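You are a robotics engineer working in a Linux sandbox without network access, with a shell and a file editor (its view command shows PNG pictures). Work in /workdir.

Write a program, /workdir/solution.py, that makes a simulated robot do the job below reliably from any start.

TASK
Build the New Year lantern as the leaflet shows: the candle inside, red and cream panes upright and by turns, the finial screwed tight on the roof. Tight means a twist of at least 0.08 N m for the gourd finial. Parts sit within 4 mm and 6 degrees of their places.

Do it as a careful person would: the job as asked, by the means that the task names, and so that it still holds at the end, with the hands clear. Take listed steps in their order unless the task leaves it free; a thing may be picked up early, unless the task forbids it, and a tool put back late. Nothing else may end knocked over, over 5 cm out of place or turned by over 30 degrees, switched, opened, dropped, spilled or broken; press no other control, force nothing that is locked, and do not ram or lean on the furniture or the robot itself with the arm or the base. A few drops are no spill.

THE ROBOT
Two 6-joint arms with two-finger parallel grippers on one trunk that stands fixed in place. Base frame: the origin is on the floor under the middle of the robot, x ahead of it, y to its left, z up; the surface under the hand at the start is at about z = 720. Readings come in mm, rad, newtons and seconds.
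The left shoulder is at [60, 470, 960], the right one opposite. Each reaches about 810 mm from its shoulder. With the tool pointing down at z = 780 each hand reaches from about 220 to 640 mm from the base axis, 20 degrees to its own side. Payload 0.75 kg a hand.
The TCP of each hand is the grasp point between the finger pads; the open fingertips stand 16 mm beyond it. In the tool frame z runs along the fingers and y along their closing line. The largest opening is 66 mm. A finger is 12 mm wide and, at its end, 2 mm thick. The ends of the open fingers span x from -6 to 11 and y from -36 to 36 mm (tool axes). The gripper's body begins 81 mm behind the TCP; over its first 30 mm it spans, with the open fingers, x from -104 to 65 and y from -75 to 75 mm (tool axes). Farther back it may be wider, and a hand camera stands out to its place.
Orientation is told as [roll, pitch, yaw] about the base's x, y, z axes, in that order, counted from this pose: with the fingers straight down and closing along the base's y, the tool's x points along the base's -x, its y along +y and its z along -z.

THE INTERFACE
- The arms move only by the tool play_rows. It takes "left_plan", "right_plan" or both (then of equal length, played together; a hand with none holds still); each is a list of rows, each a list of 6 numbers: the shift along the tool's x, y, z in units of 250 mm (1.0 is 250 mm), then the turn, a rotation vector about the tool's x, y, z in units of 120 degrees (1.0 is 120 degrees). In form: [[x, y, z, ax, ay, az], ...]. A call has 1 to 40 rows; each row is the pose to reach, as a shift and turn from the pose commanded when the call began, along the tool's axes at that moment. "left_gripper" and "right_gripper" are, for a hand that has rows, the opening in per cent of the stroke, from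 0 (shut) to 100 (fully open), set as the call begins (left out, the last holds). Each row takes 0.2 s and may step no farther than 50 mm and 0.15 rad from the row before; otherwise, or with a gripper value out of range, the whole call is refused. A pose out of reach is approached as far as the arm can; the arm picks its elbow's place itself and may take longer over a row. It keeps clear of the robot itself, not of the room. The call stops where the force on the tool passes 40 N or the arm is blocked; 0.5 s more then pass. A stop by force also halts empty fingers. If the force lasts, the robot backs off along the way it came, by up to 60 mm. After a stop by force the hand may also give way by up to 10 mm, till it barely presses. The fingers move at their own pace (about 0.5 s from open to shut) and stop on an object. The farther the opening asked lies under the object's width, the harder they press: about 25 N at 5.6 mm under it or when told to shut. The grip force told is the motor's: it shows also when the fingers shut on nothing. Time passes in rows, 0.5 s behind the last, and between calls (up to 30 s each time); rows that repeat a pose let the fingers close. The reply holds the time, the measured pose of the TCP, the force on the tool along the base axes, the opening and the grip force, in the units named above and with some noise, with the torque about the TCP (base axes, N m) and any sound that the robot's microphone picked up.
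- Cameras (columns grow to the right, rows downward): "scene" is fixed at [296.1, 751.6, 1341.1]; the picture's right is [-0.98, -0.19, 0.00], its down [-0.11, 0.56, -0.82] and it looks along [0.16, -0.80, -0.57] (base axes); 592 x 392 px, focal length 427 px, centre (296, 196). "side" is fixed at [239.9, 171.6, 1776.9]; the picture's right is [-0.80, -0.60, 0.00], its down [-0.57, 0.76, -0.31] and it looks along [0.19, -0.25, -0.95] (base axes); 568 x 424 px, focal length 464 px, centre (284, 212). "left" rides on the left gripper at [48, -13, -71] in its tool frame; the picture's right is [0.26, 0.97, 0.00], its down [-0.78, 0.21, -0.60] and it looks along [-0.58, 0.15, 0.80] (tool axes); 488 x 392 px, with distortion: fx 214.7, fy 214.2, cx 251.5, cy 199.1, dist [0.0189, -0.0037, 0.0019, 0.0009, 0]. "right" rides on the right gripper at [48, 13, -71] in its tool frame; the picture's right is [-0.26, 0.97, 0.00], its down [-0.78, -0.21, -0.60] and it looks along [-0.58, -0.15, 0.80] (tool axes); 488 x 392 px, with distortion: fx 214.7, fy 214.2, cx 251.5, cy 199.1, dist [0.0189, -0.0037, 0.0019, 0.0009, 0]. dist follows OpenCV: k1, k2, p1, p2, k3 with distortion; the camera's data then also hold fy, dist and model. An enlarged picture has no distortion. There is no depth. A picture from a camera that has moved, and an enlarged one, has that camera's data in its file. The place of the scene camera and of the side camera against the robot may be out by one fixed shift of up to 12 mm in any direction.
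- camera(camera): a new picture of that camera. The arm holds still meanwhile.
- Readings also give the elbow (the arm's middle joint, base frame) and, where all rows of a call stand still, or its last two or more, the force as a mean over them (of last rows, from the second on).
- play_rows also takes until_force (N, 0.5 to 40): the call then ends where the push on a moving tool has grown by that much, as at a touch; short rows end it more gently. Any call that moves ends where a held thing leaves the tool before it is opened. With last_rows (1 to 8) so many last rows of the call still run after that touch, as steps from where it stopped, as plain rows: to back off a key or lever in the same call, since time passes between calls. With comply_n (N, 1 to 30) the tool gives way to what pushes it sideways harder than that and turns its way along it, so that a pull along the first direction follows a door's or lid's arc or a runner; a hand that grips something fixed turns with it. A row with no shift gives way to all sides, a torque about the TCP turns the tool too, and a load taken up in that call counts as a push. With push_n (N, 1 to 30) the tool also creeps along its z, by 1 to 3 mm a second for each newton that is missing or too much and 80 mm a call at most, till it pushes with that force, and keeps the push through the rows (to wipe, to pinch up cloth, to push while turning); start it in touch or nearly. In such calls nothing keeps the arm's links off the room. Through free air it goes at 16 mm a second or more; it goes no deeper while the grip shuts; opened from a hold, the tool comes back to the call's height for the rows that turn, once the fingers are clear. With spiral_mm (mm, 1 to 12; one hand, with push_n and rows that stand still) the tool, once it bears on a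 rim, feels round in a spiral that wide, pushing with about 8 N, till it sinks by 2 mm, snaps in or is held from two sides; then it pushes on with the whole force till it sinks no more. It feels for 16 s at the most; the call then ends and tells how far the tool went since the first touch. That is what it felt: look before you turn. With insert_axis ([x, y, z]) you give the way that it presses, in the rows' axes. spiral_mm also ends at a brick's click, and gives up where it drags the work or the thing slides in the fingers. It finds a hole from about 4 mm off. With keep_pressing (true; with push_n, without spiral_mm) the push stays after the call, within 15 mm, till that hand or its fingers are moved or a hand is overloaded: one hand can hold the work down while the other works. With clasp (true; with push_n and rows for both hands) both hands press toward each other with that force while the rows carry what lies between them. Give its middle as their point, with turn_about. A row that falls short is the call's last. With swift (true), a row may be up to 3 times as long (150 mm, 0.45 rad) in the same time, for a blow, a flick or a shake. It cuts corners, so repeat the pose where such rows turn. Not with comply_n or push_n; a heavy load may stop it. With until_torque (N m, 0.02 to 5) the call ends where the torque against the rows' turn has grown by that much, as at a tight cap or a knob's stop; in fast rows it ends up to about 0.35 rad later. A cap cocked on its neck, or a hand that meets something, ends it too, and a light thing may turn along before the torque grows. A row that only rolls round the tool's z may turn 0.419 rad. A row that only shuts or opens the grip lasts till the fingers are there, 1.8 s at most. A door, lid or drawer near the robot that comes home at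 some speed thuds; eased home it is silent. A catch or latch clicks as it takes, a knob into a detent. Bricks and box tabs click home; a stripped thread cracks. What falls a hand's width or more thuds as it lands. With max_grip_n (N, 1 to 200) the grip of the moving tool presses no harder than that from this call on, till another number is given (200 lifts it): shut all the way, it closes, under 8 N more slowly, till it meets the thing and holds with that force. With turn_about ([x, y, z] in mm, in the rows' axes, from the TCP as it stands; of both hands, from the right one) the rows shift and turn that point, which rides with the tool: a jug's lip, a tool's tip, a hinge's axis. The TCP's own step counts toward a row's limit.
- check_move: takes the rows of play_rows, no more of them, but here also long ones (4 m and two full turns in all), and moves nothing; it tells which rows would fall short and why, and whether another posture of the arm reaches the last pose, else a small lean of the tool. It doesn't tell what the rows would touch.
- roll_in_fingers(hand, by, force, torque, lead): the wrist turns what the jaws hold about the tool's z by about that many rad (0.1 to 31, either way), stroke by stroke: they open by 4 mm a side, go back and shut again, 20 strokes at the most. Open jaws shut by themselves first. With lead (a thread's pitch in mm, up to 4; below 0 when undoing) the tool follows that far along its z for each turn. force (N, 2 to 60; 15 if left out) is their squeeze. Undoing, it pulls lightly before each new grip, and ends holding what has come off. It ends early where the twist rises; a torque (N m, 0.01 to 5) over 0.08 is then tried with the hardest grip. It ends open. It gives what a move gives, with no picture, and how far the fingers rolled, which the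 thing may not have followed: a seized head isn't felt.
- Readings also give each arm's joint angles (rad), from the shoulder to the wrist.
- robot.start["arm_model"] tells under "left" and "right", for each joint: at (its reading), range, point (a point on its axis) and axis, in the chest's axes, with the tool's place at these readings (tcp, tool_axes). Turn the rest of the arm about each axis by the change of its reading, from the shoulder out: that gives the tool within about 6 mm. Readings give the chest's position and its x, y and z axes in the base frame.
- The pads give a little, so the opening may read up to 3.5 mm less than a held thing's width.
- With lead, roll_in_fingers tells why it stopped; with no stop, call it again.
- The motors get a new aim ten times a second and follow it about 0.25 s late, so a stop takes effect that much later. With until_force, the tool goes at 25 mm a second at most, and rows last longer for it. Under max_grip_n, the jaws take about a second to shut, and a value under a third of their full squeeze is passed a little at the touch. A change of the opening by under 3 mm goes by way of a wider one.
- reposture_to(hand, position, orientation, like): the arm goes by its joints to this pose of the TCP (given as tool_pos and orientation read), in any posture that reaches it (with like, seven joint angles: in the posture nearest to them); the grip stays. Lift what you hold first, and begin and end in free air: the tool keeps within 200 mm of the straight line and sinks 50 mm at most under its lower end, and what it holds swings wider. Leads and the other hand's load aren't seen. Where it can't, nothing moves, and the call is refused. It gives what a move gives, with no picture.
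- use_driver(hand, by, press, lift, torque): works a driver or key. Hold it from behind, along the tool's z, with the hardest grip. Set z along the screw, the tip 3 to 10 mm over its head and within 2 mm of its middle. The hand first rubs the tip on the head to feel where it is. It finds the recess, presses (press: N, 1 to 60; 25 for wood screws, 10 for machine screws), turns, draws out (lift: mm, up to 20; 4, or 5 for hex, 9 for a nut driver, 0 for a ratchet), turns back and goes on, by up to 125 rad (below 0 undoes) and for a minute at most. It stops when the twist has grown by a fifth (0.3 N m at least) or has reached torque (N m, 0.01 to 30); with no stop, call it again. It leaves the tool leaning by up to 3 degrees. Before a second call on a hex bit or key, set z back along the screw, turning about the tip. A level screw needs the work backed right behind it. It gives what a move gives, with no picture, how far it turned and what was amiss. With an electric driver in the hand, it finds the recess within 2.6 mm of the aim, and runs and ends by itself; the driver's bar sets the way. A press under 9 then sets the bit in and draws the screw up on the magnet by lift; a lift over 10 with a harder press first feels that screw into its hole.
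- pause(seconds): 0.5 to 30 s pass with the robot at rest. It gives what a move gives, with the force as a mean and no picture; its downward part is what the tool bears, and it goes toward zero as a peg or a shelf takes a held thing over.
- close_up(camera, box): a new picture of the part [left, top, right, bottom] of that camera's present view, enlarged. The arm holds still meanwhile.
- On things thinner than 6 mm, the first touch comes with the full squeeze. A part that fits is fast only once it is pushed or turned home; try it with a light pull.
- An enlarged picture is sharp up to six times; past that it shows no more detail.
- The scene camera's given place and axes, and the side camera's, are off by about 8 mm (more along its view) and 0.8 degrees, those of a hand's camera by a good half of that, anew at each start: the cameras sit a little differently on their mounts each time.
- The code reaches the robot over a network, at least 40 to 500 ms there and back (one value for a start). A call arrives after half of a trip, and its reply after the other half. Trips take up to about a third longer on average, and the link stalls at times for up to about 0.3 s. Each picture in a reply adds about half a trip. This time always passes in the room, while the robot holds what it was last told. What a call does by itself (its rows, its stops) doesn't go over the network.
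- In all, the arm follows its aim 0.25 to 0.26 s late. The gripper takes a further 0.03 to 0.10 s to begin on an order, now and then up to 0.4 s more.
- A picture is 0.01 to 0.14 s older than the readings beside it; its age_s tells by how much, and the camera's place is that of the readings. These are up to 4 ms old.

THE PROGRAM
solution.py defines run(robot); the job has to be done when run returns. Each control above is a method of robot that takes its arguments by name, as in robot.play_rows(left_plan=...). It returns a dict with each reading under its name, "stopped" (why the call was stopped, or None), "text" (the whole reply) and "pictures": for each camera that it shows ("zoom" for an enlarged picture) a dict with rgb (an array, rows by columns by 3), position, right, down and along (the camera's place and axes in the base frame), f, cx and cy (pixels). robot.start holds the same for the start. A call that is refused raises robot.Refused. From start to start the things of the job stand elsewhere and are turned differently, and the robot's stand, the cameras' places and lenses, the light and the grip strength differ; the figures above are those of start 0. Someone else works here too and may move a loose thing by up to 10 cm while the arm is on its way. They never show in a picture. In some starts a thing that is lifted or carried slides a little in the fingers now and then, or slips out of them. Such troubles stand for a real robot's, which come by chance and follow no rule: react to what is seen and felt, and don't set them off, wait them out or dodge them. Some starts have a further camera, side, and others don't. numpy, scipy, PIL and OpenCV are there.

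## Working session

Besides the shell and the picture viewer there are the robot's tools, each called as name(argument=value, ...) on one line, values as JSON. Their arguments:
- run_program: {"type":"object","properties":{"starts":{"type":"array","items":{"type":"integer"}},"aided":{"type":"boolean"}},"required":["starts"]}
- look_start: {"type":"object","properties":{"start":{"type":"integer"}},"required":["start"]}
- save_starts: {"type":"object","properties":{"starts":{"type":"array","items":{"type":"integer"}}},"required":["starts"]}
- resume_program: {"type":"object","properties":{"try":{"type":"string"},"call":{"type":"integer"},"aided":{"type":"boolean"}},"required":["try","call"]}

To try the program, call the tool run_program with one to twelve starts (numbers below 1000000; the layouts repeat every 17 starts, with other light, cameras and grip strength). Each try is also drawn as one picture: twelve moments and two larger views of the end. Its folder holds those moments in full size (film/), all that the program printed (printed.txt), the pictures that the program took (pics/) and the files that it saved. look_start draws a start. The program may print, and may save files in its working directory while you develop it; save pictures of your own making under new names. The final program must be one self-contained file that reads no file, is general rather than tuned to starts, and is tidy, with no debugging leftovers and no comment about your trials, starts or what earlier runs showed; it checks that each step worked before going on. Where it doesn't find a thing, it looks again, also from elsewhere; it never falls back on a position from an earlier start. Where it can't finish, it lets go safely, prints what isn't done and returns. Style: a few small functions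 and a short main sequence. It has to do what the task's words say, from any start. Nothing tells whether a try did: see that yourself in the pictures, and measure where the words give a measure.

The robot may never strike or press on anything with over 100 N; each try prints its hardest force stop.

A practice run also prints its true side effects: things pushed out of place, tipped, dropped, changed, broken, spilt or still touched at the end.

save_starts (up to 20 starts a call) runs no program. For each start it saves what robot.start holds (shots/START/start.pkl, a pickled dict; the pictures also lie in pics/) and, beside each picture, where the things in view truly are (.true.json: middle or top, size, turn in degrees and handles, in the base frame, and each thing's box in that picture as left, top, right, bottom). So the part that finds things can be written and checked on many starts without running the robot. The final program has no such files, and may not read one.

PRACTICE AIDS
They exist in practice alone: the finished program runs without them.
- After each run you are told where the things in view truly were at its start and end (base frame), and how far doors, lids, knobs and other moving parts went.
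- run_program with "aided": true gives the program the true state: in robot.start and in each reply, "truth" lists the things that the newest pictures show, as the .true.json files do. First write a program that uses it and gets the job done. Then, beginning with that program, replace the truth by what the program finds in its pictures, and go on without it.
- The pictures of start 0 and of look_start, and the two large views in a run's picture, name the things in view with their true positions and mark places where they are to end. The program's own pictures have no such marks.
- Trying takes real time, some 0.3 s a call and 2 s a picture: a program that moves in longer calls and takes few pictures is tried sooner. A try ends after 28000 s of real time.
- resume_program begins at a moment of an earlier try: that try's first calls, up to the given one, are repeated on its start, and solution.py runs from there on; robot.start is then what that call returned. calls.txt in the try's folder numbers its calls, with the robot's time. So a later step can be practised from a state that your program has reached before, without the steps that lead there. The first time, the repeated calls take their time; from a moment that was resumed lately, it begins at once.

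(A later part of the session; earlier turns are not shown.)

```bash
cd /workdir; awk -F'[][ ]' '$2>=421' runs/034_start62/log.txt | grep -v "move r\|move l" | cut -c1-210 | sed -n 1,140p
```

```text
[421 741 1134]     measure l base0 score 0.79 amount 864 f 723 moved [-0.3  0.  -0.3] [ 0.  0. -0.] sd [0.7 0.4 0.8] [0.1 0.1 0.2]
[421 741 1134]     measure l cream pane13 score 0.78 amount 309 f 723 moved [-0.   0.2 -0.3] [0.  0.  0.1] sd [0.4 0.9 1. ] [0.2 0.2 0.2]
[421 741 1134]   inspect 1 cream pane13 True [-0.1  0.3  0.4] [0.1 0.8 0.1] hand [  0.92   2.61 150.08]
[421 741 1134]   left True [-0.1  0.3  0.4] [0.1 0.8 0.1] middle [0.77 0.16 0.37]
[421 741 1134] FITTED True cream pane13 at [229.86 -71.17 802.37] in host [ 0.28 60.72 20.38] off 0.3 lean 0.8
[421 741 1134] STATE saved 421
[422 747 1138]   travel r [ 323. -122.  899.] err [ 0.9 -0.5 -1.8] [-0.1  0.  -0.1] q [0.89 0.54 1.45 0.08 1.17 0.44] cpu 0.2
[423 747 1139]     measure r base0 score 0.85 amount 241 f 580 moved [-0.1 -0.5 -0.3] [-0.  0.  0.] sd [0.7 0.7 0.7] [0.2 0.2 0.3]
[423 747 1139]     measure r cream pane11 score 0.67 amount 382 f 580 moved [0.5 0.4 1. ] [0.1 0.2 0.1] sd [0.7 0.8 1.2] [1.5 1.5 0.7]
[424 747 1141]     measure l base0 score 0.77 amount 864 f 567 moved [-0.2  0.  -0.3] [ 0. -0. -0.] sd [0.7 0.5 0.8] [0.1 0.1 0.2]
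[424 747 1141]     measure l cream pane11 score 0.94 amount 461 f 567 moved [ 0.2 -0.2 -0.7] [-0. -0. -0.] sd [1.2 0.5 1. ] [0.3 0.2 0.2]
[424 747 1141]   inspect cream pane11 True [0.4 0.3 0.3] [0.1 0.2 0.1] hand [  0.14  -0.5  150.67]
[425 747 1142]     measure r base0 score 0.85 amount 253 f 580 moved [-0.2  0.2 -0.4] [ 0.  0. -0.] sd [0.4 0.4 0.7] [0.1 0.1 0.3]
[425 747 1143]     measure r cream pane11 score 0.67 amount 382 f 580 moved [0.4 0.3 0.7] [0.1 0.2 0.1] sd [0.7 0.8 1.2] [1.5 1.5 0.7]
[426 747 1145]     measure l base0 score 0.77 amount 859 f 567 moved [-0.1 -0.2 -0.3] [ 0.  0. -0.] sd [0.7 0.4 0.8] [0.1 0.1 0.2]
[426 747 1145]     measure l cream pane11 score 0.94 amount 461 f 567 moved [ 0.1  0.  -0.5] [-0.1 -0.   0. ] sd [1.2 0.5 1. ] [0.3 0.2 0.2]
[426 747 1145]   inspect 1 cream pane11 True [0.4 0.3 0.2] [0.1 0.2 0.1] hand [  0.05  -0.32 150.69]
[427 754 1150]   travel r [351. -69. 899.] err [-1.4 -0.8 -0.8] [0.3 0.2 0.2] q [ 0.91  0.74  1.11  0.07  1.3  -0.57] cpu 0.5
[428 754 1151]     measure r base0 score 0.86 amount 251 f 580 moved [-0.6 -0.2 -0.3] [-0.   0.1  0. ] sd [0.7 0.7 0.7] [0.2 0.2 0.3]
[428 754 1152]     measure r red pane9 score 0.69 amount 543 f 580 moved [-0.7 -0.3  0.6] [ 0.2  0.5 -0.1] sd [0.7 0.8 1.2] [1.5 1.5 0.7]
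[429 754 1154]     measure l base0 score 0.77 amount 859 f 571 moved [-0.  -0.2 -0.3] [ 0. -0.  0.] sd [0.7 0.5 0.8] [0.1 0.1 0.2]
[429 754 1154]     measure l red pane9 score 0.78 amount 395 f 571 moved [ 0.3 -0.1 -0.5] [ 0.1 -0.   0.1] sd [0.7 0.9 1. ] [0.3 0.2 0.2]
[429 754 1154]   inspect red pane9 True [-0.6 -0.1  0.1] [0.3 0.5 0. ] hand [  1.1    1.16 149.91]
[430 754 1155]     measure r base0 score 0.86 amount 247 f 583 moved [-0.1  0.  -0.2] [ 0.  0. -0.] sd [0.4 0.4 0.6] [0.1 0.1 0.3]
[430 754 1156]     measure r red pane9 score 0.68 amount 543 f 583 moved [-0.7 -0.2  0.6] [ 0.2  0.5 -0. ] sd [0.7 0.8 1.2] [1.5 1.5 0.7]
[431 754 1157]     measure l base0 score 0.77 amount 861 f 571 moved [-0.2 -0.1 -0.3] [ 0. -0.  0.] sd [0.7 0.4 0.8] [0.1 0.1 0.2]
[431 754 1157]     measure l red pane9 score 0.79 amount 394 f 571 moved [ 0.3 -0.  -0.5] [ 0.1 -0.   0.1] sd [0.7 0.9 1. ] [0.3 0.2 0.2]
[431 754 1157]   inspect 1 red pane9 True [-0.6 -0.   0.2] [0.3 0.5 0.1] hand [  1.08   1.2  149.92]
[432 762 1162]   travel r [318. -17. 899.] err [-0.8 -0.8 -0.2] [-0.1 -0.1 -0.1] q [ 1.02  0.83  0.96  0.07  1.37 -1.52] cpu 0.5
[433 762 1163]     measure r base0 score 0.83 amount 260 f 576 moved [-0.1  0.2 -0.4] [-0.   0.   0.1] sd [0.7 0.7 0.7] [0.2 0.2 0.3]
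[433 762 1164]     measure r cream pane12 score 0.73 amount 305 f 576 moved [0.4 0.5 0.8] [ 0.7 -0.1  0. ] sd [0.7 0.8 1.2] [1.5 1.5 0.7]
[434 762 1165]     measure l base0 score 0.78 amount 859 f 644 moved [-0.2 -0.1 -0.3] [-0.  -0.  -0.1] sd [0.7 0.5 0.8] [0.1 0.1 0.2]
[434 762 1165]     measure l cream pane12 score 0.73 amount 475 f 644 moved [0.2 0.2 0.1] [-0.  -0.  -0.1] sd [0.5 1.  1. ] [0.3 0.2 0.2]
[434 762 1165]   inspect cream pane12 True [0.5 0.4 0.6] [ 0.7 -0.1 -0. ] hand [  0.97   0.37 149.3 ]
[435 762 1166]     measure r base0 score 0.82 amount 248 f 580 moved [-0.1  0.1 -0.4] [-0.  0.  0.] sd [0.4 0.4 0.7] [0.1 0.1 0.3]
[435 762 1166]     measure r cream pane12 score 0.73 amount 304 f 580 moved [0.4 0.4 0.8] [ 0.7 -0.1  0. ] sd [0.7 0.8 1.2] [1.5 1.5 0.7]
[436 762 1167]     measure l base0 score 0.78 amount 859 f 644 moved [-0.2 -0.1 -0.3] [-0.  -0.  -0.1] sd [0.7 0.4 0.8] [0.1 0.1 0.2]
[436 762 1167]     measure l cream pane12 score 0.73 amount 475 f 644 moved [0.2 0.2 0.1] [-0.  -0.  -0.1] sd [0.4 0.9 1. ] [0.3 0.2 0.2]
[436 762 1167]   inspect 1 cream pane12 True [0.4 0.4 0.5] [ 0.7 -0.1  0. ] hand [  1.02   0.35 149.34]
[437 772 1176]   travel r [261. -18. 899.] err [1.2 1.3 1.6] [-0.   0.1 -0.2] q [1.12 0.73 1.14 0.08 1.29 0.68] cpu 0.9
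[438 772 1178]     measure r base0 score 0.77 amount 345 f 569 moved [-0.4 -0.5 -0.7] [-0.  0.  0.] sd [0.7 0.8 0.7] [0.2 0.2 0.3]
[438 772 1178]     measure r red pane8 score 0.68 amount 576 f 569 moved [-0.4 -0.5  0.9] [-0.   0.6 -0.5] sd [0.7 0.8 1.2] [1.5 1.5 0.7]
[439 772 1181]     measure l base0 score 0.80 amount 862 f 799 moved [-0.2 -0.1 -0.3] [ 0. -0. -0.] sd [0.7 0.5 0.8] [0.1 0.1 0.2]
[439 772 1181]     measure l red pane8 score 0.88 amount 859 f 799 moved [ 0.   0.2 -0.4] [0.1 0.2 0.1] sd [0.8 0.4 1. ] [0.3 0.2 0.2]
[439 772 1181]   inspect red pane8 True [-0.4 -0.3  0.3] [ 0.   0.7 -0.4] hand [ -1.16  -2.09 147.62]
[440 772 1182]     measure r base0 score 0.79 amount 368 f 572 moved [-0.3 -0.1 -0.8] [0. 0. 0.] sd [0.4 0.4 0.6] [0.1 0.1 0.2]
[440 772 1183]     measure r red pane8 score 0.68 amount 579 f 572 moved [-0.4 -0.5  0.7] [-0.1  0.7 -0.5] sd [0.7 0.8 1.2] [1.5 1.5 0.7]
[441 772 1185]     measure l base0 score 0.80 amount 861 f 799 moved [-0.2 -0.2 -0.3] [ 0. -0. -0.] sd [0.7 0.4 0.8] [0.1 0.1 0.2]
[441 772 1185]     measure l red pane8 score 0.88 amount 857 f 799 moved [-0.1  0.3 -0.3] [0.1 0.2 0.1] sd [0.8 0.4 1. ] [0.3 0.2 0.2]
[441 772 1185]   inspect 1 red pane8 True [-0.4 -0.2  0.2] [ 0.   0.8 -0.4] hand [ -1.12  -2.02 147.79]
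[442 780 1191]   travel r [229. -68. 899.] err [ 0.1  1.2 -1.3] [ 0.1 -0.  -0.3] q [ 1.14  0.54  1.45  0.08  1.17 -0.35] cpu 0.5
[443 780 1192]     measure r base0 score 0.85 amount 349 f 576 moved [ 0.3 -0.4 -0.3] [ 0.  -0.   0.1] sd [0.7 0.7 0.7] [0.2 0.2 0.3]
[443 780 1193]     measure r cream pane13 score 0.66 amount 333 f 576 moved [-0.5  0.2  1.3] [0.1 1.  0.1] sd [0.7 0.8 1.2] [1.5 1.5 0.7]
[444 780 1195]     measure l base0 score 0.79 amount 864 f 723 moved [-0.3 -0.1 -0.3] [ 0.  -0.  -0.1] sd [0.7 0.5 0.8] [0.1 0.1 0.2]
[444 780 1195]     measure l cream pane13 score 0.77 amount 313 f 723 moved [ 0.2  0.1 -0.5] [ 0.  -0.1  0.1] sd [0.4 0.9 1. ] [0.2 0.2 0.2]
[444 780 1195]   inspect cream pane13 True [-0.3  0.4  0.5] [0.1 0.9 0.2] hand [ -1.4    0.28 150.2 ]
[446 786 1199]   grip r 7 width 7.8 force 0.1 moved [0.3 0.1 0.1] [-0. -0. -0.]
[448 792 1208]   grip r 28 width 27.7 force 0.0 moved [ 0.5  0.2 -0.3] [-0.   0.1  0. ]
[449 792 1209]     measure r base0 score 0.83 amount 355 f 576 moved [ 0.  -0.3 -0.5] [0.  0.  0.1] sd [0.6 0.6 0.7] [0.1 0.1 0.3]
[449 792 1210]     measure r cream pane13 score 0.71 amount 384 f 576 moved [-0.2  0.1  0.8] [ 0.1  0.3 -0.1] sd [0.7 0.8 1.2] [1.5 1.5 0.7]
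[450 792 1211]     measure l base0 score 0.79 amount 864 f 723 moved [-0.3 -0.  -0.3] [ 0. -0. -0.] sd [0.7 0.5 0.8] [0.1 0.1 0.2]
[450 792 1212]     measure l cream pane13 score 0.78 amount 348 f 723 moved [ 0.   0.2 -0.2] [ 0.  -0.   0.2] sd [0.4 0.9 1. ] [0.2 0.2 0.2]
[450 792 1212]   inspect cream pane13 True [-0.1  0.2  0.3] [0.1 0.3 0. ] hand [ -0.5    1.15 150.03]
[451 792 1213]     measure r base0 score 0.84 amount 389 f 580 moved [-0.2 -0.  -0.5] [0.  0.  0.1] sd [0.4 0.4 0.6] [0.1 0.1 0.2]
[451 792 1214]     measure r cream pane13 score 0.71 amount 384 f 580 moved [-0.2  0.1  0.8] [ 0.1  0.3 -0.2] sd [0.7 0.8 1.2] [1.5 1.5 0.7]
[452 792 1216]     measure l base0 score 0.77 amount 859 f 719 moved [-0.1 -0.2 -0.3] [ 0.   0.  -0.1] sd [0.7 0.4 0.8] [0.1 0.1 0.2]
[452 792 1216]     measure l cream pane13 score 0.78 amount 342 f 719 moved [ 0.1  0.2 -0.2] [ 0.  -0.   0.2] sd [0.4 0.9 1. ] [0.2 0.2 0.2]
[452 792 1216]   inspect 1 cream pane13 True [-0.1  0.2  0.3] [ 0.1  0.3 -0. ] hand [ -0.47   1.29 150.08]
[453 800 1225]   travel r [ 257. -122.  899.] err [ 0.6  0.1 -0.5] [0.2 0.1 0. ] q [ 1.02  0.43  1.61  0.07  1.11 -1.51] cpu 0.6
[454 800 1226]     measure r base0 score 0.78 amount 368 f 580 moved [ 0.1 -0.1 -0.3] [-0. -0.  0.] sd [0.7 0.7 0.7] [0.2 0.2 0.3]
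[454 800 1226]     measure r red pane10 score 0.69 amount 557 f 580 moved [-0.5 -0.2  1.1] [-0.1  0.4 -0.1] sd [0.7 0.8 1.2] [1.5 1.5 0.7]
[455 800 1228]     measure l base0 score 0.77 amount 861 f 607 moved [-0.2 -0.1 -0.3] [-0.  -0.  -0.1] sd [0.7 0.5 0.8] [0.1 0.1 0.2]
[455 800 1228]     measure l red pane10 score 0.79 amount 476 f 607 moved [ 0.4  0.2 -0.2] [-0.  -0.   0.1] sd [0.8 0.9 1. ] [0.2 0.2 0.2]
[455 800 1228]   inspect red pane10 True [-0.3 -0.1  0.4] [-0.1  0.4 -0. ] hand [ -0.    -0.91 149.38]
[456 800 1230]     measure r base0 score 0.78 amount 390 f 580 moved [-0.1  0.1 -0.4] [-0. -0.  0.] sd [0.4 0.4 0.6] [0.1 0.1 0.2]
[456 800 1231]     measure r red pane10 score 0.67 amount 556 f 580 moved [-0.6 -0.2  0.8] [-0.1  0.4 -0. ] sd [0.7 0.8 1.2] [1.5 1.5 0.7]
[457 800 1233]     measure l base0 score 0.77 amount 859 f 607 moved [-0.1 -0.2 -0.2] [-0.  -0.  -0.1] sd [0.7 0.4 0.8] [0.1 0.1 0.2]
[457 800 1233]     measure l red pane10 score 0.79 amount 476 f 607 moved [ 0.4  0.2 -0.1] [-0.  -0.   0.1] sd [0.7 0.9 1. ] [0.3 0.2 0.2]
[457 800 1233]   inspect 1 red pane10 True [-0.4 -0.1  0.3] [-0.1  0.4  0. ] hand [  0.17  -0.88 149.38]
[457 800 1233] STATE saved 457
[457 800 1233] STEP put_crown
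[458 808 1239]   travel r [ 172. -262. 1013.] err [0.7 0.9 0.7] [-0.1  0.1  0.1] q [ 1.08 -0.69  2.37  0.02  0.78  0.14] cpu 0.1
[458 808 1239] FIT crown14
[458 808 1240] TAKE crown14 at [604.12 296.23 733.94] cost 0.76
[458 808 1240]   plan l tilt 22 z 10 q [-0.39  1.    1.25 -0.1   0.52  0.2 ] goal [289.69 -71.3  868.06] [-1.22  0.79  1.14 -0.17  0.86  0.43]
[459 814 1246]   travel l [577. 242. 788.] err [-0.5  1.6  2.2] [ 0.1 -0.2 -0.1] q [-0.39  0.93  1.25 -0.13  0.57  0.21] cpu 0.1
[460 814 1248]     measure l crown14 score 0.72 amount 950 f 353 moved [ 0.1  0.6 -0.9] [-0.  -0.1  0.2] sd [1.3 1.3 1. ] [2. 2. 1.]
[462 816 1252]     measure l crown14 score 0.64 amount 612 f 335 moved [ 0.3 -0.3 -0.1] [-0.1 -0.  -0. ] sd [0.5 0.3 0.4] [0.2 0.2 0.1]
[462 816 1252]    steer l crown14 True before [ 1.  -0.3  0.7] [0.2 0.  0.1] after [ 1.2 -0.3  0.5] [0.2 0.1 0.1]
[462 816 1252]   steered True
[463 818 1254]   grip l 0 width 11.0 force 26.1 moved [-0.5  0.2 -0.3] [-0.1 -0.1  0. ]
[465 821 1260]     measure l crown14 score 0.68 amount 382 f 316 moved [ 0.3 -0.5  0.7] [0.6 0.3 0.1] sd [0.9 1.5 1.6] [2.  1.2 0.7]
[465 821 1260]   lifted crown14 True pad in thing [-50.86 -33.14   9.4 ] lean 0.8
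[466 829 1273]   travel l [229. -74. 920.] err [0.9 1.5 2.3] [-0.   0.3 -0.1] q [-1.22  0.74  1.1  -0.2   0.92  0.44] cpu 1.0
[467 829 1275]     measure l base0 score 0.72 amount 85 f 316 moved [-0.7 -1.1 -0. ] [-0.1  0.1 -0.1] sd [0.8 0.7 0.7] [0.2 0.2 0.2]
[467 829 1276]     measure l crown14 score 0.67 amount 385 f 316 moved [-0.  -0.2  0.1] [-0.6 -0.2 -0.1] sd [1.2 1.9 2.1] [2.6 1.6 0.8]
[468 829 1279]     measure r base0 score 0.68 amount 833 f 452 moved [-1.7  0.3 -1.2] [ 0.1  0.2 -0. ] sd [1.1 1.  1.1] [0.2 0.2 0.2]
[468 829 1279]     measure r crown14 score 0.79 amount 1093 f 452 moved [-0.7  0.5  0.1] [ 0.1 -0.1  0. ] sd [0.5 0.9 0.7] [0.3 0.2 0.2]
[470 833 1284]     measure l base0 score 0.71 amount 51 f 337 moved [-0.1  0.1 -0.1] [0. 0. 0.] sd [0.4 0.4 0.6] [0.1 0.1 0.2]
[470 833 1284]     measure l crown14 score 0.67 amount 384 f 337 moved [ 0.  -0.1 -0. ] [-0.  0. -0.] sd [0.3 0.2 0.3] [0.2 0.1 0.2]
[471 833 1287]     measure r base0 score 0.73 amount 855 f 461 moved [-0.4  0.2  0.2] [ 0. -0.  0.] sd [0.7 0.5 0.8] [0.1 0.1 0.1]
[471 833 1287]     measure r crown14 score 0.78 amount 1109 f 461 moved [ 0.2 -0.1  0.6] [ 0. -0.  0.] sd [0.2 0.8 0.4] [0.1 0.1 0.2]
[471 833 1287]    steer l base0 True before [1.3 0.8 0.2] [-0.1 -0.  -0. ] after [1.3 0.9 0.6] [-0.1 -0.1 -0. ]
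[471 833 1287]   steered True
[473 838 1295]   pressed True [ 1.  -0.2  0.5] [ 0.  -0.1 -0. ] force [0.9, -1.0, -0.8]
[473 838 1295]   release at [ 1.  -0.2  0.5] [ 0.  -0.1 -0. ]
[474 840 1298]   grip l 28 width 28.1 force 0.0 moved [-0.3 -0.3 -0.1] [ 0.1 -0.1 -0.1]
[476 842 1301]     measure l base0 score 0.73 amount 264 f 362 moved [-0.4  0.  -0. ] [0. 0. 0.] sd [0.6 0.6 0.7] [0.1 0.1 0.3]
[476 842 1302]     measure l crown14 score 0.71 amount 981 f 362 moved [0.2 0.2 0.3] [ 0.   0.1 -0.1] sd [0.8 0.8 1.1] [1.5 1.5 0.7]
[477 842 1304]     measure r base0 score 0.73 amount 797 f 489 moved [-0.3  0.3 -0. ] [ 0. -0. -0.] sd [0.7 0.5 0.8] [0.1 0.1 0.2]
[477 842 1304]     measure r crown14 score 0.75 amount 1377 f 489 moved [ 0.2  0.3 -0.3] [ 0.   0.  -0.1] sd [0.4 0.8 0.6] [0.2 0.2 0.2]
[477 842 1304]   inspect 1 crown14 True [0.3 0.3 0.2] [ 0.   0.2 -0.1] hand [-50.19 -33.42  45.52]
[477 842 1304]   left True [0.3 0.3 0.2] [ 0.   0.2 -0.1] middle [0.37 0.27 0.24]
[477 842 1304] FITTED True crown14 at [290.   -71.84 877.23] in host [  0.07  -0.44 148.24] off 0.4 lean 0.2
[477 842 1304] STATE saved 477
[477 842 1304] STATE saved 477
[477 842 1304] STEP put_roof
[478 849 1310]   travel l [ 199.  132. 1037.] err [-2.2  0.9  0.2] [ 0.  -0.3  0.2] q [-1.17 -0.23  2.09 -0.02  0.44 -0.  ] cpu 0.1
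[478 849 1310] FIT roof15
[478 849 1310] TAKE roof15 at [ 618.3  -361.39  723.64] cost 0.09
[478 849 1310]   plan r tilt 15 z 63 q [ 0.18  0.97  1.08  0.01  0.83 -0.  ] goal [290.   -71.84 877.23] [ 1.02  0.41  1.48  0.06  0.99 -0.23]
[479 857 1319]   travel r [ 619. -362.  840.] err [ 0.2  2.  -0.6] [-0.1  0.1 -0.3] q [0.15 0.9  1.06 0.09 0.94 0.04] cpu 0.1
[480 857 1320]     measure r roof15 score 0.83 amount 892 f 370 moved [-0.2 -0.4 -0.2] [-0.1 -0.1 -0.1] sd [1.4 1.4 1. ] [0.5 0.5 1. ]
[482 860 1323]     measure r roof15 score 0.77 amount 746 f 295 moved [ 0.2 -0.1  0.1] [-0.1 -0.  -0. ] sd [0.4 0.4 0.5] [0.2 0.2 0.2]
[482 860 1323]    steer r roof15 True before [ 1.2 -0.1  2. ] [0.1 0.2 0.1] after [ 1.3 -0.1  2. ] [0.  0.3 0.1]
[484 861 1326]     measure r roof15 score 0.78 amount 752 f 298 moved [ 0.  -0.2 -0.1] [-0.  -0.1  0. ] sd [0.3 0.2 0.3] [0.1 0.1 0.1]
[484 861 1326]    steer r roof15 True before [ 0.  -0.4 -0.7] [-0.  -0.3  0. ] after [-0.  -0.3 -0.7] [-0.  -0.3  0. ]
[484 861 1326]   steered True
[485 863 1328]   grip r 0 width 23.0 force 26.2 moved [ 0.6  0.8 -0.4] [0.1 0.3 0.1]
[487 866 1333]     measure r roof15 score 0.78 amount 686 f 285 moved [ 0.  -0.2 -0.8] [0.  0.1 0.1] sd [2.7 1.1 1.5] [0.9 2.1 0.7]
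[487 866 1333]   lifted roof15 True pad in thing [-0.09  0.19 63.72] lean 0.5
[488 874 1346]   travel r [290. -72. 975.] err [0.1 0.8 1.1] [0.  0.  0.1] q [ 0.99  0.38  1.44  0.14  1.07 -0.17] cpu 0.7
[489 874 1347]     measure r crown14 score 0.00 amount 0 f 281 moved [0. 0. 0.] [0. 0. 0.] sd [0.6 0.6 0.6] [0.2 0.2 0.2]
[489 874 1347]     measure r roof15 score 0.84 amount 686 f 281 moved [0. 0. 0.] [0.  0.  0.1] sd [3.7 1.5 2. ] [1.2 2.8 0.8]
[490 874 1350]     measure l crown14 score 0.68 amount 717 f 658 moved [2.1 0.3 2.7] [-0.2 -0.3  0.1] sd [0.9 0.9 1. ] [0.2 0.2 0.2]
[490 874 1350]     measure l roof15 score 0.73 amount 763 f 658 moved [-1.1  0.1 -0.3] [ 0.1  0.1 -0.1] sd [0.9 0.7 0.7] [0.2 0.2 0.2]
[492 876 1354]     measure r crown14 score 0.00 amount 0 f 299 moved [0. 0. 0.] [0. 0. 0.] sd [0.5 0.4 0.5] [0.2 0.2 0.2]
[492 876 1354]     measure r roof15 score 0.83 amount 686 f 299 moved [ 0.1 -0.  -0. ] [-0.  0.  0.] sd [0.3 0.2 0.3] [0.1 0.1 0.1]
[493 876 1355]     measure l crown14 score 0.60 amount 616 f 704 moved [-0.2  0.2  0. ] [-0.  -0.   0.1] sd [0.7 0.5 0.5] [0.1 0.1 0.1]
[493 876 1356]     measure l roof15 score 0.75 amount 789 f 704 moved [-0.5 -0.3 -0.3] [ 0.  0. -0.] sd [0.8 0.5 0.4] [0.1 0.1 0.2]
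```

View /workdir/runs/034_start62/film.png

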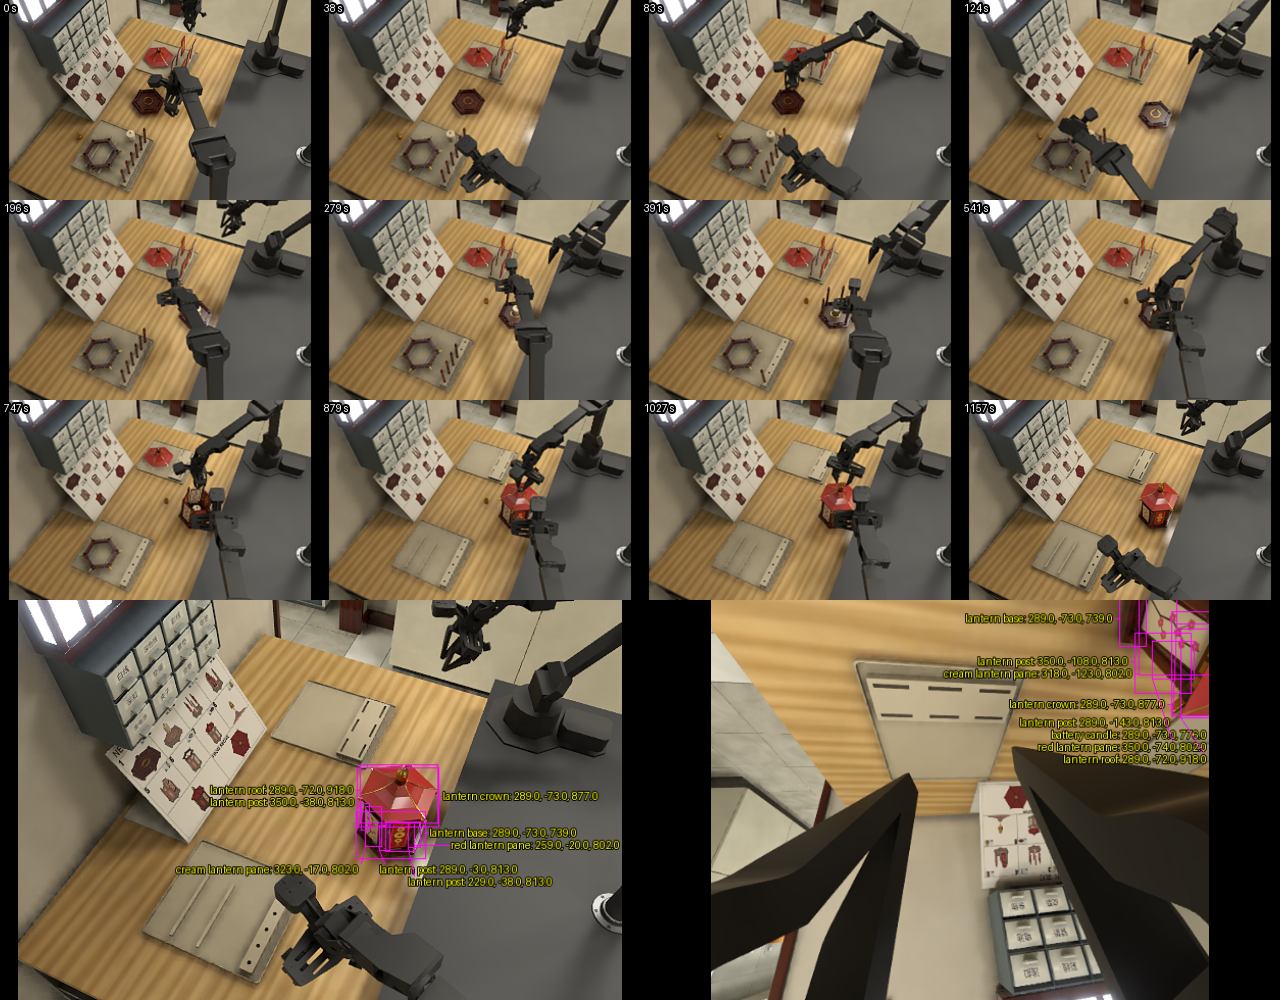

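```bash
cd /workdir; awk -F'[][ ]' '$2>=494' runs/034_start62/log.txt | grep -v "move r\|move l\|measure" | cut -c1-230 | sed -n 1,170p
```

```text
[494 879 1361]   pressed True [-0.6 -0.2  0.6] [-0.1 -0.1 -0. ] force [0.3, 1.2, -0.9]
[494 879 1361]   release at [-0.6 -0.2  0.6] [-0.1 -0.1 -0. ]
[495 881 1363]   grip r 40 width 39.9 force 0.1 moved [-0.5 -0.3 -0.1] [-0.  -0.1 -0.1]
[498 883 1368]   inspect 1 roof15 True [-0.3 -0.5  0.2] [ 0.  -0.   0.1] hand [ -1.34  -0.56 108.12]
[498 883 1368]   left True [-0.3 -0.5  0.2] [ 0.  -0.   0.1] middle [-0.37 -0.55  0.22]
[498 883 1368] FITTED True roof15 at [290.77 -71.77 917.96] in host [ 0.63 -0.02  9.22] off 0.6 lean 0.1
[498 883 1368] STATE saved 498
[498 883 1368] STATE saved 498
[498 883 1368] STEP put_finial
[499 889 1373]   travel r [ 300. -380. 1030.] err [-1.5  0.9  0.2] [ 0.  -0.3 -0. ] q [ 0.32 -0.44  2.1   0.08  1.05  0.04] cpu 0.1
[500 894 1378]   travel l [ 300.  380. 1030.] err [-1.5  0.8 -1.8] [ 0.  -0.5  0.1] q [-0.33 -0.43  2.08 -0.04  1.04  0.04] cpu 0.1
[501 899 1383]   travel l [ 199.  132. 1086.] err [-1.8 -0.1 -2.3] [-0.1 -0.5  0. ] q [-1.18 -0.28  1.95 -0.01  0.62 -0.01] cpu 0.1
[501 899 1384] TAKE finial16 at [454.97 -92.89 721.91] cost 1.57
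[501 899 1384]   plan r tilt 0 z 10 q [ 0.76  1.15  0.91 -0.    1.08  1.27] goal [290.87 -71.82 954.46] [ 1.04  0.55  1.17  0.    1.42 -0.01]
[502 907 1393]   travel r [455. -93. 796.] err [1.4 1.3 0.6] [-0.  -0.1 -0. ] q [0.73 1.06 0.9  0.08 1.2  1.33] cpu 0.2
[505 910 1399]    steer r finial16 True before [ 0.8 -0.1  0.1] [ 0.3  0.  -0.2] after [ 0.7  0.2 -1.2] [ 0.3 -0.1 -0.2]
[505 910 1399]   steered True
[506 912 1401]   grip r 0 width 23.8 force 26.3 moved [-0.7  0.4 -0.9] [-0.1  0.1  0.2]
[508 914 1406]   lifted finial16 True pad in thing [-3.03 -1.8  11.3 ] lean 0.1
[509 923 1419]   travel r [291. -72. 995.] err [-0.3  1.4 -0.7] [-0.1 -0.1 -0.1] q [1.01 0.54 1.12 0.08 1.5  0.04] cpu 0.8
[514 925 1429]    steer r roof15 True before [-0.   1.2  3.4] [-0.  -0.2 -0.3] after [0.1 1.1 3.3] [-0.  -0.2 -0.3]
[518 929 1437]    steer r roof15 True before [0.4 0.8 0.2] [ 0.2 -0.1  0. ] after [0.4 0.8 0.2] [ 0.3 -0.1 -0. ]
[518 929 1437]   steered True
[520 933 1446]     grip bear 8 moved [-0.4 -0.1  0.2] [ 0.  -0.1 -0. ] force [0.1, -1.4, 10.2] torque [0.11, -0.02, -0.02] w 23.8
[521 935 1451]     roll 0.70 q6 0.044 -> 0.737 lag 7.6 torque [-0.24, -0.05, 0.11] force [4.7, 6.2, 13.9] w 23.8 grip 25.5
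[522 937 1455]     grip bear 0 moved [ 0.6 -0.3 -0.2] [0.1 0.1 0.2] force [-0.3, -2.0, -1.8] torque [0.03, 0.05, 0.03] w 23.8
[523 938 1458]   grip r 36 width 35.7 force 0.1 moved [-0.1  0.2 -0.3] [-0. -0.  0.]
[525 938 1462] FINIAL on roof [-0.23  0.05 75.54] lean 0.2 hand [  1.26  -0.59 103.11] roof [ 0.8 -0.1  0.3] [ -0.1   0.  120. ] base yaw 90.1
[526 942 1466]     roll -3.44 q6 0.741 -> -2.689 lag -14.5 torque [-0.2, 0.22, 0.03] force [5.9, 10.9, 5.2] w 35.7 grip 0.1
[528 945 1471]   grip r 0 width 13.9 force 26.2 moved [ 0.1 -0.  -0.1] [0.1 0.  0.1]
[529 946 1475]     grip bear 10 moved [-0.1 -0.2  0.2] [ 0.  0. -0.] force [-2.4, -3.6, 9.9] torque [0.08, -0.25, 0.01] w 13.9
[530 950 1489]     roll 5.40 q6 -2.696 -> 2.689 lag 10.6 torque [-0.05, 0.02, 0.03] force [-2.1, -4.9, 10.6] w 13.9 grip 25.9
[531 952 1493]     grip bear 0 moved [ 0.1 -0.3 -0.2] [ 0.1 -0.   0.1] force [-0.6, -1.1, 0.3] torque [0.06, 0.03, -0.03] w 13.9
[532 953 1494]   grip r 36 width 35.7 force 0.0 moved [ 0.2  0.1 -0.3] [-0.1 -0.   0. ]
[534 953 1499] FINIAL on roof [-0.08 -0.03 74.94] lean 0.2 hand [ -0.29  -0.25 116.14] roof [ 0.9 -0.1  0.3] [ -0.1  -0.1 120.2] base yaw 90.0
[535 958 1503]     roll -5.39 q6 2.692 -> -2.698 lag -5.5 torque [-0.18, 0.09, 0.04] force [2.6, 2.9, 1.3] w 35.7 grip 0.1
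[536 959 1506]   grip r 0 width 13.9 force 25.8 moved [ 0. -0.  0.] [-0.  -0.  -0.1]
[537 960 1510]     grip bear 10 moved [-0.1  0.1  0.2] [-0.1 -0.1  0. ] force [-6.5, -9.3, 8.1] torque [0.13, -0.33, -0.04] w 13.9
[538 964 1526]     roll 5.40 q6 -2.699 -> 2.686 lag 13.2 torque [0.0, -0.22, 0.0] force [-2.2, -2.7, 11.1] w 13.9 grip 26.2
[539 966 1531]     grip bear 0 moved [-0.  -0.1 -0.3] [ 0.1 -0.1  0.2] force [-1.4, -4.5, -0.4] torque [0.24, -0.06, -0.02] w 13.9
[540 967 1533]   grip r 36 width 35.9 force 0.0 moved [-0.  -0.  -0.4] [-0.   0.1 -0. ]
[542 967 1537] FINIAL on roof [-0.02 -0.1  74.1 ] lean 0.1 hand [ -0.02  -0.35 116.44] roof [ 0.9 -0.1  0.3] [ -0.1  -0.1 120.3] base yaw 90.0
[543 972 1541]     roll -5.39 q6 2.690 -> -2.699 lag -4.7 torque [-0.05, 0.08, 0.0] force [4.2, 6.7, 2.0] w 35.9 grip 0.0
[545 975 1544]   grip r 0 width 13.9 force 26.4 moved [ 0.  -0.1 -0.3] [0.1 0.  0. ]
[546 976 1548]     grip bear 10 moved [0.  0.1 0.4] [-0.1 -0.   0.1] force [-4.0, -6.8, 8.3] torque [0.22, -0.32, -0.03] w 13.9
[547 980 1563]     roll 5.40 q6 -2.702 -> 2.680 lag 18.7 torque [0.04, -0.27, 0.06] force [-4.4, -7.5, 8.0] w 13.9 grip 25.7
[548 981 1568]     grip bear 0 moved [ 0.1  0.1 -0.1] [-0.   0.   0.4] force [-1.1, -1.3, 0.5] torque [0.05, 0.06, -0.05] w 13.9
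[549 983 1571]   grip r 36 width 35.9 force 0.1 moved [ 0.1 -0.  -0.3] [ 0.1 -0.  -0.2]
[551 983 1574] FINIAL on roof [ 0.05  0.   73.27] lean 0.2 hand [ -0.07  -0.12 114.39] roof [ 0.8 -0.   0.3] [ -0.   -0.1 120.3] base yaw 90.0
[552 987 1578]     roll -5.38 q6 2.682 -> -2.689 lag -13.8 torque [0.19, -0.06, -0.03] force [0.8, 0.4, -1.9] w 35.9 grip 0.0
[553 989 1581]   grip r 0 width 13.9 force 25.9 moved [-0.1  0.1 -0. ] [-0.   0.1 -0.8]
[554 990 1586]     grip bear 10 moved [-0.4  0.3  0.1] [-0.1 -0.1 -0. ] force [-3.8, -5.5, 7.5] torque [0.29, -0.34, -0.02] w 13.9
[555 994 1600]     roll 5.40 q6 -2.702 -> 2.687 lag 12.2 torque [-0.2, 0.06, 0.04] force [-1.6, -2.2, 9.2] w 13.9 grip 26.2
[556 995 1604]     grip bear 0 moved [ 0.2 -0.1 -0.1] [0.1 0.  0.1] force [-1.1, -1.2, 0.1] torque [0.11, 0.05, -0.03] w 13.9
[557 997 1606]   grip r 36 width 35.9 force 0.1 moved [ 0.   0.1 -0.2] [-0. -0.  0.]
[559 997 1610] FINIAL on roof [ 0.09  0.05 72.38] lean 0.1 hand [  0.22   0.   113.84] roof [ 0.7 -0.2  0.3] [ -0.   -0.1 120.6] base yaw 89.9
[560 1001 1613]     roll -5.39 q6 2.688 -> -2.694 lag -6.5 torque [-0.06, 0.06, -0.06] force [4.3, 7.4, 2.2] w 35.9 grip 0.0
[562 1004 1618]   grip r 0 width 13.9 force 25.9 moved [ 0.1 -0.2 -0.1] [-0.   0.1  0. ]
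[563 1006 1621]     grip bear 10 moved [0.2 0.  0.2] [-0. -0. -0.] force [-4.8, -8.2, 7.2] torque [0.21, -0.36, 0.01] w 13.9
[564 1009 1635]     roll 5.39 q6 -2.689 -> 2.687 lag 13.5 torque [-0.25, -0.07, 0.07] force [1.9, 2.5, 15.0] w 13.9 grip 26.3
[565 1011 1638]     grip bear 0 moved [-0.2 -0.2 -0.3] [-0.  -0.   0.2] force [-2.5, -4.0, 0.1] torque [0.24, -0.08, -0.05] w 13.9
[566 1012 1640]   grip r 36 width 35.9 force 0.0 moved [ 0.2  0.1 -0.3] [ 0.  -0.  -0.1]
[568 1012 1644] FINIAL on roof [ 0.12  0.11 71.56] lean 0.1 hand [  0.14   0.02 114.57] roof [ 0.6 -0.2  0.3] [ -0.   -0.1 120.7] base yaw 89.9
[569 1017 1647]     roll -5.39 q6 2.689 -> -2.690 lag -12.9 torque [0.15, -0.05, -0.02] force [-2.0, -3.8, -3.9] w 35.9 grip 0.0
[571 1019 1651]   grip r 0 width 13.9 force 25.9 moved [0.3 0.3 0. ] [ 0.1  0.1 -0. ]
[572 1021 1656]     grip bear 10 moved [-0.1  0.2  0.2] [-0.1 -0.  -0.1] force [-3.0, -4.5, 9.6] torque [0.22, -0.33, -0.06] w 13.9
[573 1025 1673]     roll 5.40 q6 -2.696 -> 2.689 lag 12.9 torque [-0.31, 0.15, 0.09] force [0.1, 0.3, 11.7] w 13.9 grip 26.1
[574 1026 1678]     grip bear 0 moved [-0.  -0.1 -0.2] [-0.   0.   0.1] force [0.0, -0.9, -3.0] torque [0.16, -0.07, -0.05] w 13.9
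[575 1027 1680]   grip r 36 width 35.7 force 0.1 moved [-0.   0.1 -0.2] [-0.   0.1 -0. ]
[577 1027 1684] FINIAL on roof [ 0.11  0.11 70.74] lean 0.1 hand [ -0.02   0.04 113.28] roof [ 0.6 -0.2  0.2] [  0.   -0.  120.7] base yaw 90.0
[578 1032 1687]     roll -5.39 q6 2.690 -> -2.690 lag -11.4 torque [-0.17, 0.19, 0.03] force [1.5, 1.6, 0.1] w 35.7 grip 0.0
[581 1036 1691]     roll 0.03 q6 -2.686 -> -2.661 lag 3.1 torque [0.12, -0.08, 0.04] force [-3.2, -3.2, -3.7] w 35.7 grip 0.0
[585 1040 1696]     roll 0.03 q6 -2.661 -> -2.633 lag 5.1 torque [-0.06, 0.0, 0.04] force [-0.3, 0.0, -1.1] w 35.7 grip 0.0
[589 1044 1700]     roll 0.03 q6 -2.633 -> -2.602 lag 3.6 torque [0.23, -0.24, 0.03] force [-1.6, -2.8, -3.7] w 35.7 grip 0.1
[593 1048 1704]     roll 0.03 q6 -2.602 -> -2.568 lag -0.2 torque [0.17, -0.06, 0.0] force [-1.9, -5.2, -3.0] w 35.7 grip 0.0
[597 1053 1711]   grip r 0 width 13.9 force 26.0 moved [0.4 0.  0.3] [ 0.1  0.2 -0. ]
[598 1054 1715]     grip bear 20.0 moved [0.3 0.4 2.1] [-0.2 -0.2 -0. ] force [1.4, 3.8, 20.5] torque [-0.01, -0.06, -0.03] w 14.1
[599 1061 1733]     roll 1.60 q6 -2.569 -> -0.973 lag 4.2 torque [-0.11, -0.1, 0.05] force [1.1, 1.2, 18.9] w 13.9 grip 26.5
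[600 1066 1748]     roll 1.60 q6 -0.973 -> 0.624 lag 7.2 torque [0.23, -0.36, 0.06] force [-4.9, -8.1, 12.6] w 13.9 grip 26.0
[601 1071 1763]     roll 1.60 q6 0.624 -> 2.226 lag 5.2 torque [0.16, -0.33, 0.03] force [-4.1, -7.1, 13.0] w 13.9 grip 25.7
[602 1072 1767]     grip bear 0 moved [ 0.1  0.  -0.2] [-0.   0.1 -0. ] force [1.0, 0.2, 0.0] torque [-0.04, 0.07, 0.04] w 13.9
[603 1074 1769]   grip r 36 width 35.9 force 0.0 moved [ 0.1  0.  -0.2] [-0.  0.  0.]
[605 1074 1773] FINIAL on roof [ 0.1   0.07 70.08] lean 0.1 hand [ -0.49   0.36 108.33] roof [ 0.5 -0.2  0.2] [  0.   -0.  120.9] base yaw 89.8
[606 1078 1776]     roll -4.93 q6 2.226 -> -2.694 lag -5.5 torque [0.18, -0.05, -0.07] force [-2.0, -2.8, -2.9] w 35.9 grip 0.1
[609 1082 1781]     roll 0.03 q6 -2.690 -> -2.669 lag 6.1 torque [-0.27, 0.22, 0.07] force [3.8, 5.8, 2.1] w 35.9 grip 0.0
[613 1086 1787]     roll 0.03 q6 -2.669 -> -2.641 lag 8.0 torque [0.14, -0.24, 0.01] force [-1.0, -1.8, -3.5] w 35.9 grip 0.0
[617 1090 1791]     roll 0.03 q6 -2.641 -> -2.611 lag 8.3 torque [0.14, -0.22, 0.03] force [0.2, -0.3, -2.0] w 35.9 grip 0.1
[621 1094 1795]     roll 0.03 q6 -2.611 -> -2.575 lag 2.3 torque [0.12, 0.01, -0.01] force [-2.6, -4.0, -3.8] w 35.9 grip 0.1
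[625 1099 1801]   grip r 0 width 13.9 force 26.9 moved [ 0.6 -0.6 -0.1] [ 0.1  0.1 -0. ]
[626 1100 1806]     grip bear 20.0 moved [-0.8  0.6  2.6] [-0.1 -0.1 -0.1] force [3.9, 6.6, 22.5] torque [-0.24, 0.08, 0.04] w 14.1
[628 1105 1822]     roll 1.60 q6 -2.576 -> -2.025 lag 2.6 torque [-0.03, 0.1, 0.0] force [2.8, 4.9, 0.2] w 14.1 grip 25.9
[629 1107 1826]    text: stops so far: 1, the hardest at 40 N
[630 1108 1828]    text: stops so far: 1, the hardest at 40 N
[630 1108 1828]     grip bear 25 moved [-0.1  0.5  0.4] [-0.   0.1 -0. ] force [2.9, 3.4, 1.4] torque [-0.21, 0.22, -0.01] w 14.1
[631 1109 1830]    text: stops so far: 1, the hardest at 40 N
[631 1109 1830]     roll 0.03 q6 -2.025 -> -2.002 lag 7.6 torque [-0.29, 0.17, 0.09] force [4.4, 7.2, 3.8] w 14.1 grip 26.3
[632 1110 1832]    text: stops so far: 1, the hardest at 40 N
[633 1111 1834]    text: stops so far: 1, the hardest at 40 N
[634 1112 1837]    text: stops so far: 1, the hardest at 40 N
[635 1113 1839]    text: stops so far: 1, the hardest at 40 N
[635 1113 1839]     roll 0.03 q6 -2.002 -> -1.974 lag 9.8 torque [-0.33, 0.21, 0.12] force [7.7, 10.9, 6.6] w 14.1 grip 26.4
[636 1114 1841]    text: stops so far: 1, the hardest at 40 N
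[637 1115 1844]    text: stops so far: 1, the hardest at 40 N
[638 1116 1847]    text: stops so far: 1, the hardest at 40 N
[639 1117 1848]    text: stops so far: 1, the hardest at 40 N
[639 1117 1848]     roll 0.03 q6 -1.974 -> -1.947 lag 11.9 torque [-0.11, -0.12, 0.09] force [3.9, 5.5, 2.9] w 14.1 grip 25.8
[640 1118 1851]    text: stops so far: 1, the hardest at 40 N
[641 1119 1853]    text: stops so far: 1, the hardest at 40 N
[642 1120 1856]    text: stops so far: 1, the hardest at 40 N
[643 1121 1858]    text: stops so far: 1, the hardest at 40 N
[643 1121 1858]     roll 0.03 q6 -1.947 -> -1.916 lag 11.4 torque [-0.07, -0.12, 0.12] force [1.3, 3.3, -0.4] w 14.1 grip 25.8
[644 1122 1861]    text: stops so far: 1, the hardest at 40 N
[645 1123 1863]    text: stops so far: 1, the hardest at 40 N
[646 1124 1865]    text: stops so far: 1, the hardest at 40 N
[647 1126 1867]    text: stops so far: 1, the hardest at 40 N
[647 1126 1867]     roll 0.03 q6 -1.916 -> -1.881 lag 6.6 torque [0.17, 0.03, 0.09] force [-4.2, -5.9, -0.2] w 14.1 grip 26.2
[648 1127 1870]    text: stops so far: 1, the hardest at 40 N
[649 1128 1872]    text: stops so far: 1, the hardest at 40 N
[650 1129 1875]    text: stops so far: 1, the hardest at 40 N
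[651 1130 1878]    text: stops so far: 1, the hardest at 40 N
[651 1130 1878]     roll 0.03 q6 -1.881 -> -1.853 lag 8.5 torque [0.22, -0.23, 0.08] force [-4.0, -6.7, 0.5] w 14.1 grip 25.9
[652 1131 1880]    text: stops so far: 1, the hardest at 40 N
[653 1132 1882]    text: stops so far: 1, the hardest at 40 N
[654 1133 1885]    text: stops so far: 1, the hardest at 40 N
[655 1134 1888]    text: stops so far: 1, the hardest at 40 N
[655 1134 1888]     roll 0.03 q6 -1.853 -> -1.830 lag 15.2 torque [0.1, -0.19, 0.16] force [-1.9, -3.5, 0.1] w 14.1 grip 26.3
[656 1135 1890]    text: stops so far: 1, the hardest at 40 N
[657 1136 1892]    text: stops so far: 1, the hardest at 40 N
[658 1137 1895]    text: stops so far: 1, the hardest at 40 N
[659 1138 1898]    text: stops so far: 1, the hardest at 40 N
[659 1138 1898]     grip bear 0 moved [ 0.1 -0.8  0.1] [ 0.   0.1 -0.1] force [6.0, 8.4, 1.8] torque [-0.07, 0.15, 0.06] w 14.1
[660 1140 1903]    text: stops so far: 1, the hardest at 40 N
[660 1140 1903]   grip r 36 width 35.9 force 0.0 moved [-0.1  0.1  0.1] [ 0. -0. -0.]
[662 1140 1908] FINIAL on roof [ 0.13  0.01 69.94] lean 0.1 hand [ -2.47   1.4  108.44] roof [0.3 0.  0.2] [ -0.   -0.  120.2] base yaw 90.0
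[663 1142 1910]    text: stops so far: 1, the hardest at 40 N
[663 1142 1910]   grip r 42 width 42.0 force 0.0 moved [ 0.   0.2 -0. ] [-0. -0. -0.]
[664 1145 1913]    text: stops so far: 1, the hardest at 40 N
[664 1145 1913] STATE saved 664
[664 1145 1913] STEP withdraw
[665 1150 1918]    text: stops so far: 1, the hardest at 40 N
[665 1150 1918]   travel l [ 300.  380. 1030.] err [ 0.4  0.  -1.7] [-0.1 -0.3  0. ] q [-0.34 -0.43  2.09 -0.04  1.04  0.03] cpu 0.1
[666 1157 1926]    text: stops so far: 1, the hardest at 40 N
[666 1157 1926]   travel r [ 300. -380. 1030.] err [-1.   0.6 -0.2] [-0.1  0.1  0.1] q [ 0.32 -0.44  2.09  0.09  1.06  0.04] cpu 0.2
[666 1157 1926] STATE saved 666
[666 1157 1926]    thing base0 [289.2 -71.4 745.7] foot 719.9 yaw 90.0 lean 0.1
[666 1157 1926]    thing candle1 [288.8 -71.8 777.6] foot 741.1 yaw 30.0 lean 0.3
[666 1157 1926]    thing post2 [ 228.4 -106.1  813.6] foot 741.6 yaw -120.0 lean 0.1
[666 1157 1926]    thing post3 [228.3 -36.3 813.5] foot 741.5 yaw -120.0 lean 0.2
[666 1157 1926]    thing post4 [ 289.2 -141.3  813.5] foot 741.5 yaw -120.0 lean 0.3
[666 1157 1926]    thing post5 [289.1  -0.8 813.8] foot 741.8 yaw -75.0 lean 0.1
[666 1157 1926]    thing post6 [349.5 -36.2 813.9] foot 741.9 yaw -105.0 lean 0.1
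[666 1157 1926]    thing post7 [ 349.5 -106.1  813.7] foot 741.7 yaw -105.0 lean 0.1
[666 1157 1926]    thing red pane8 [258.8 -19.3 802.1] foot 740.1 yaw -60.5 lean 0.7
[666 1157 1926]    thing red pane9 [349.7 -71.7 802.2] foot 740.2 yaw 0.0 lean 0.5
[666 1157 1926]    thing red pane10 [ 258.8 -123.7  802.3] foot 740.3 yaw 60.0 lean 0.5
[666 1157 1926]    thing cream pane11 [ 320.  -124.3  802.3] foot 740.3 yaw -59.9 lean 0.2
[666 1157 1926]    thing cream pane12 [319.9 -18.7 802.5] foot 740.5 yaw 60.0 lean 0.6
[666 1157 1926]    thing cream pane13 [228.7 -71.2 802.2] foot 740.2 yaw -0.0 lean 0.3
[666 1157 1926]    thing crown14 [289.7 -71.2 877.4] foot 868.4 yaw -30.1 lean 0.1
[666 1157 1926]    thing roof15 [290.  -71.4 918.1] foot 877.6 yaw 90.1 lean 0.1
[666 1157 1926]    thing finial16 [290.1 -71.2 966.8] foot 947.5 yaw 30.9 lean 0.0
```

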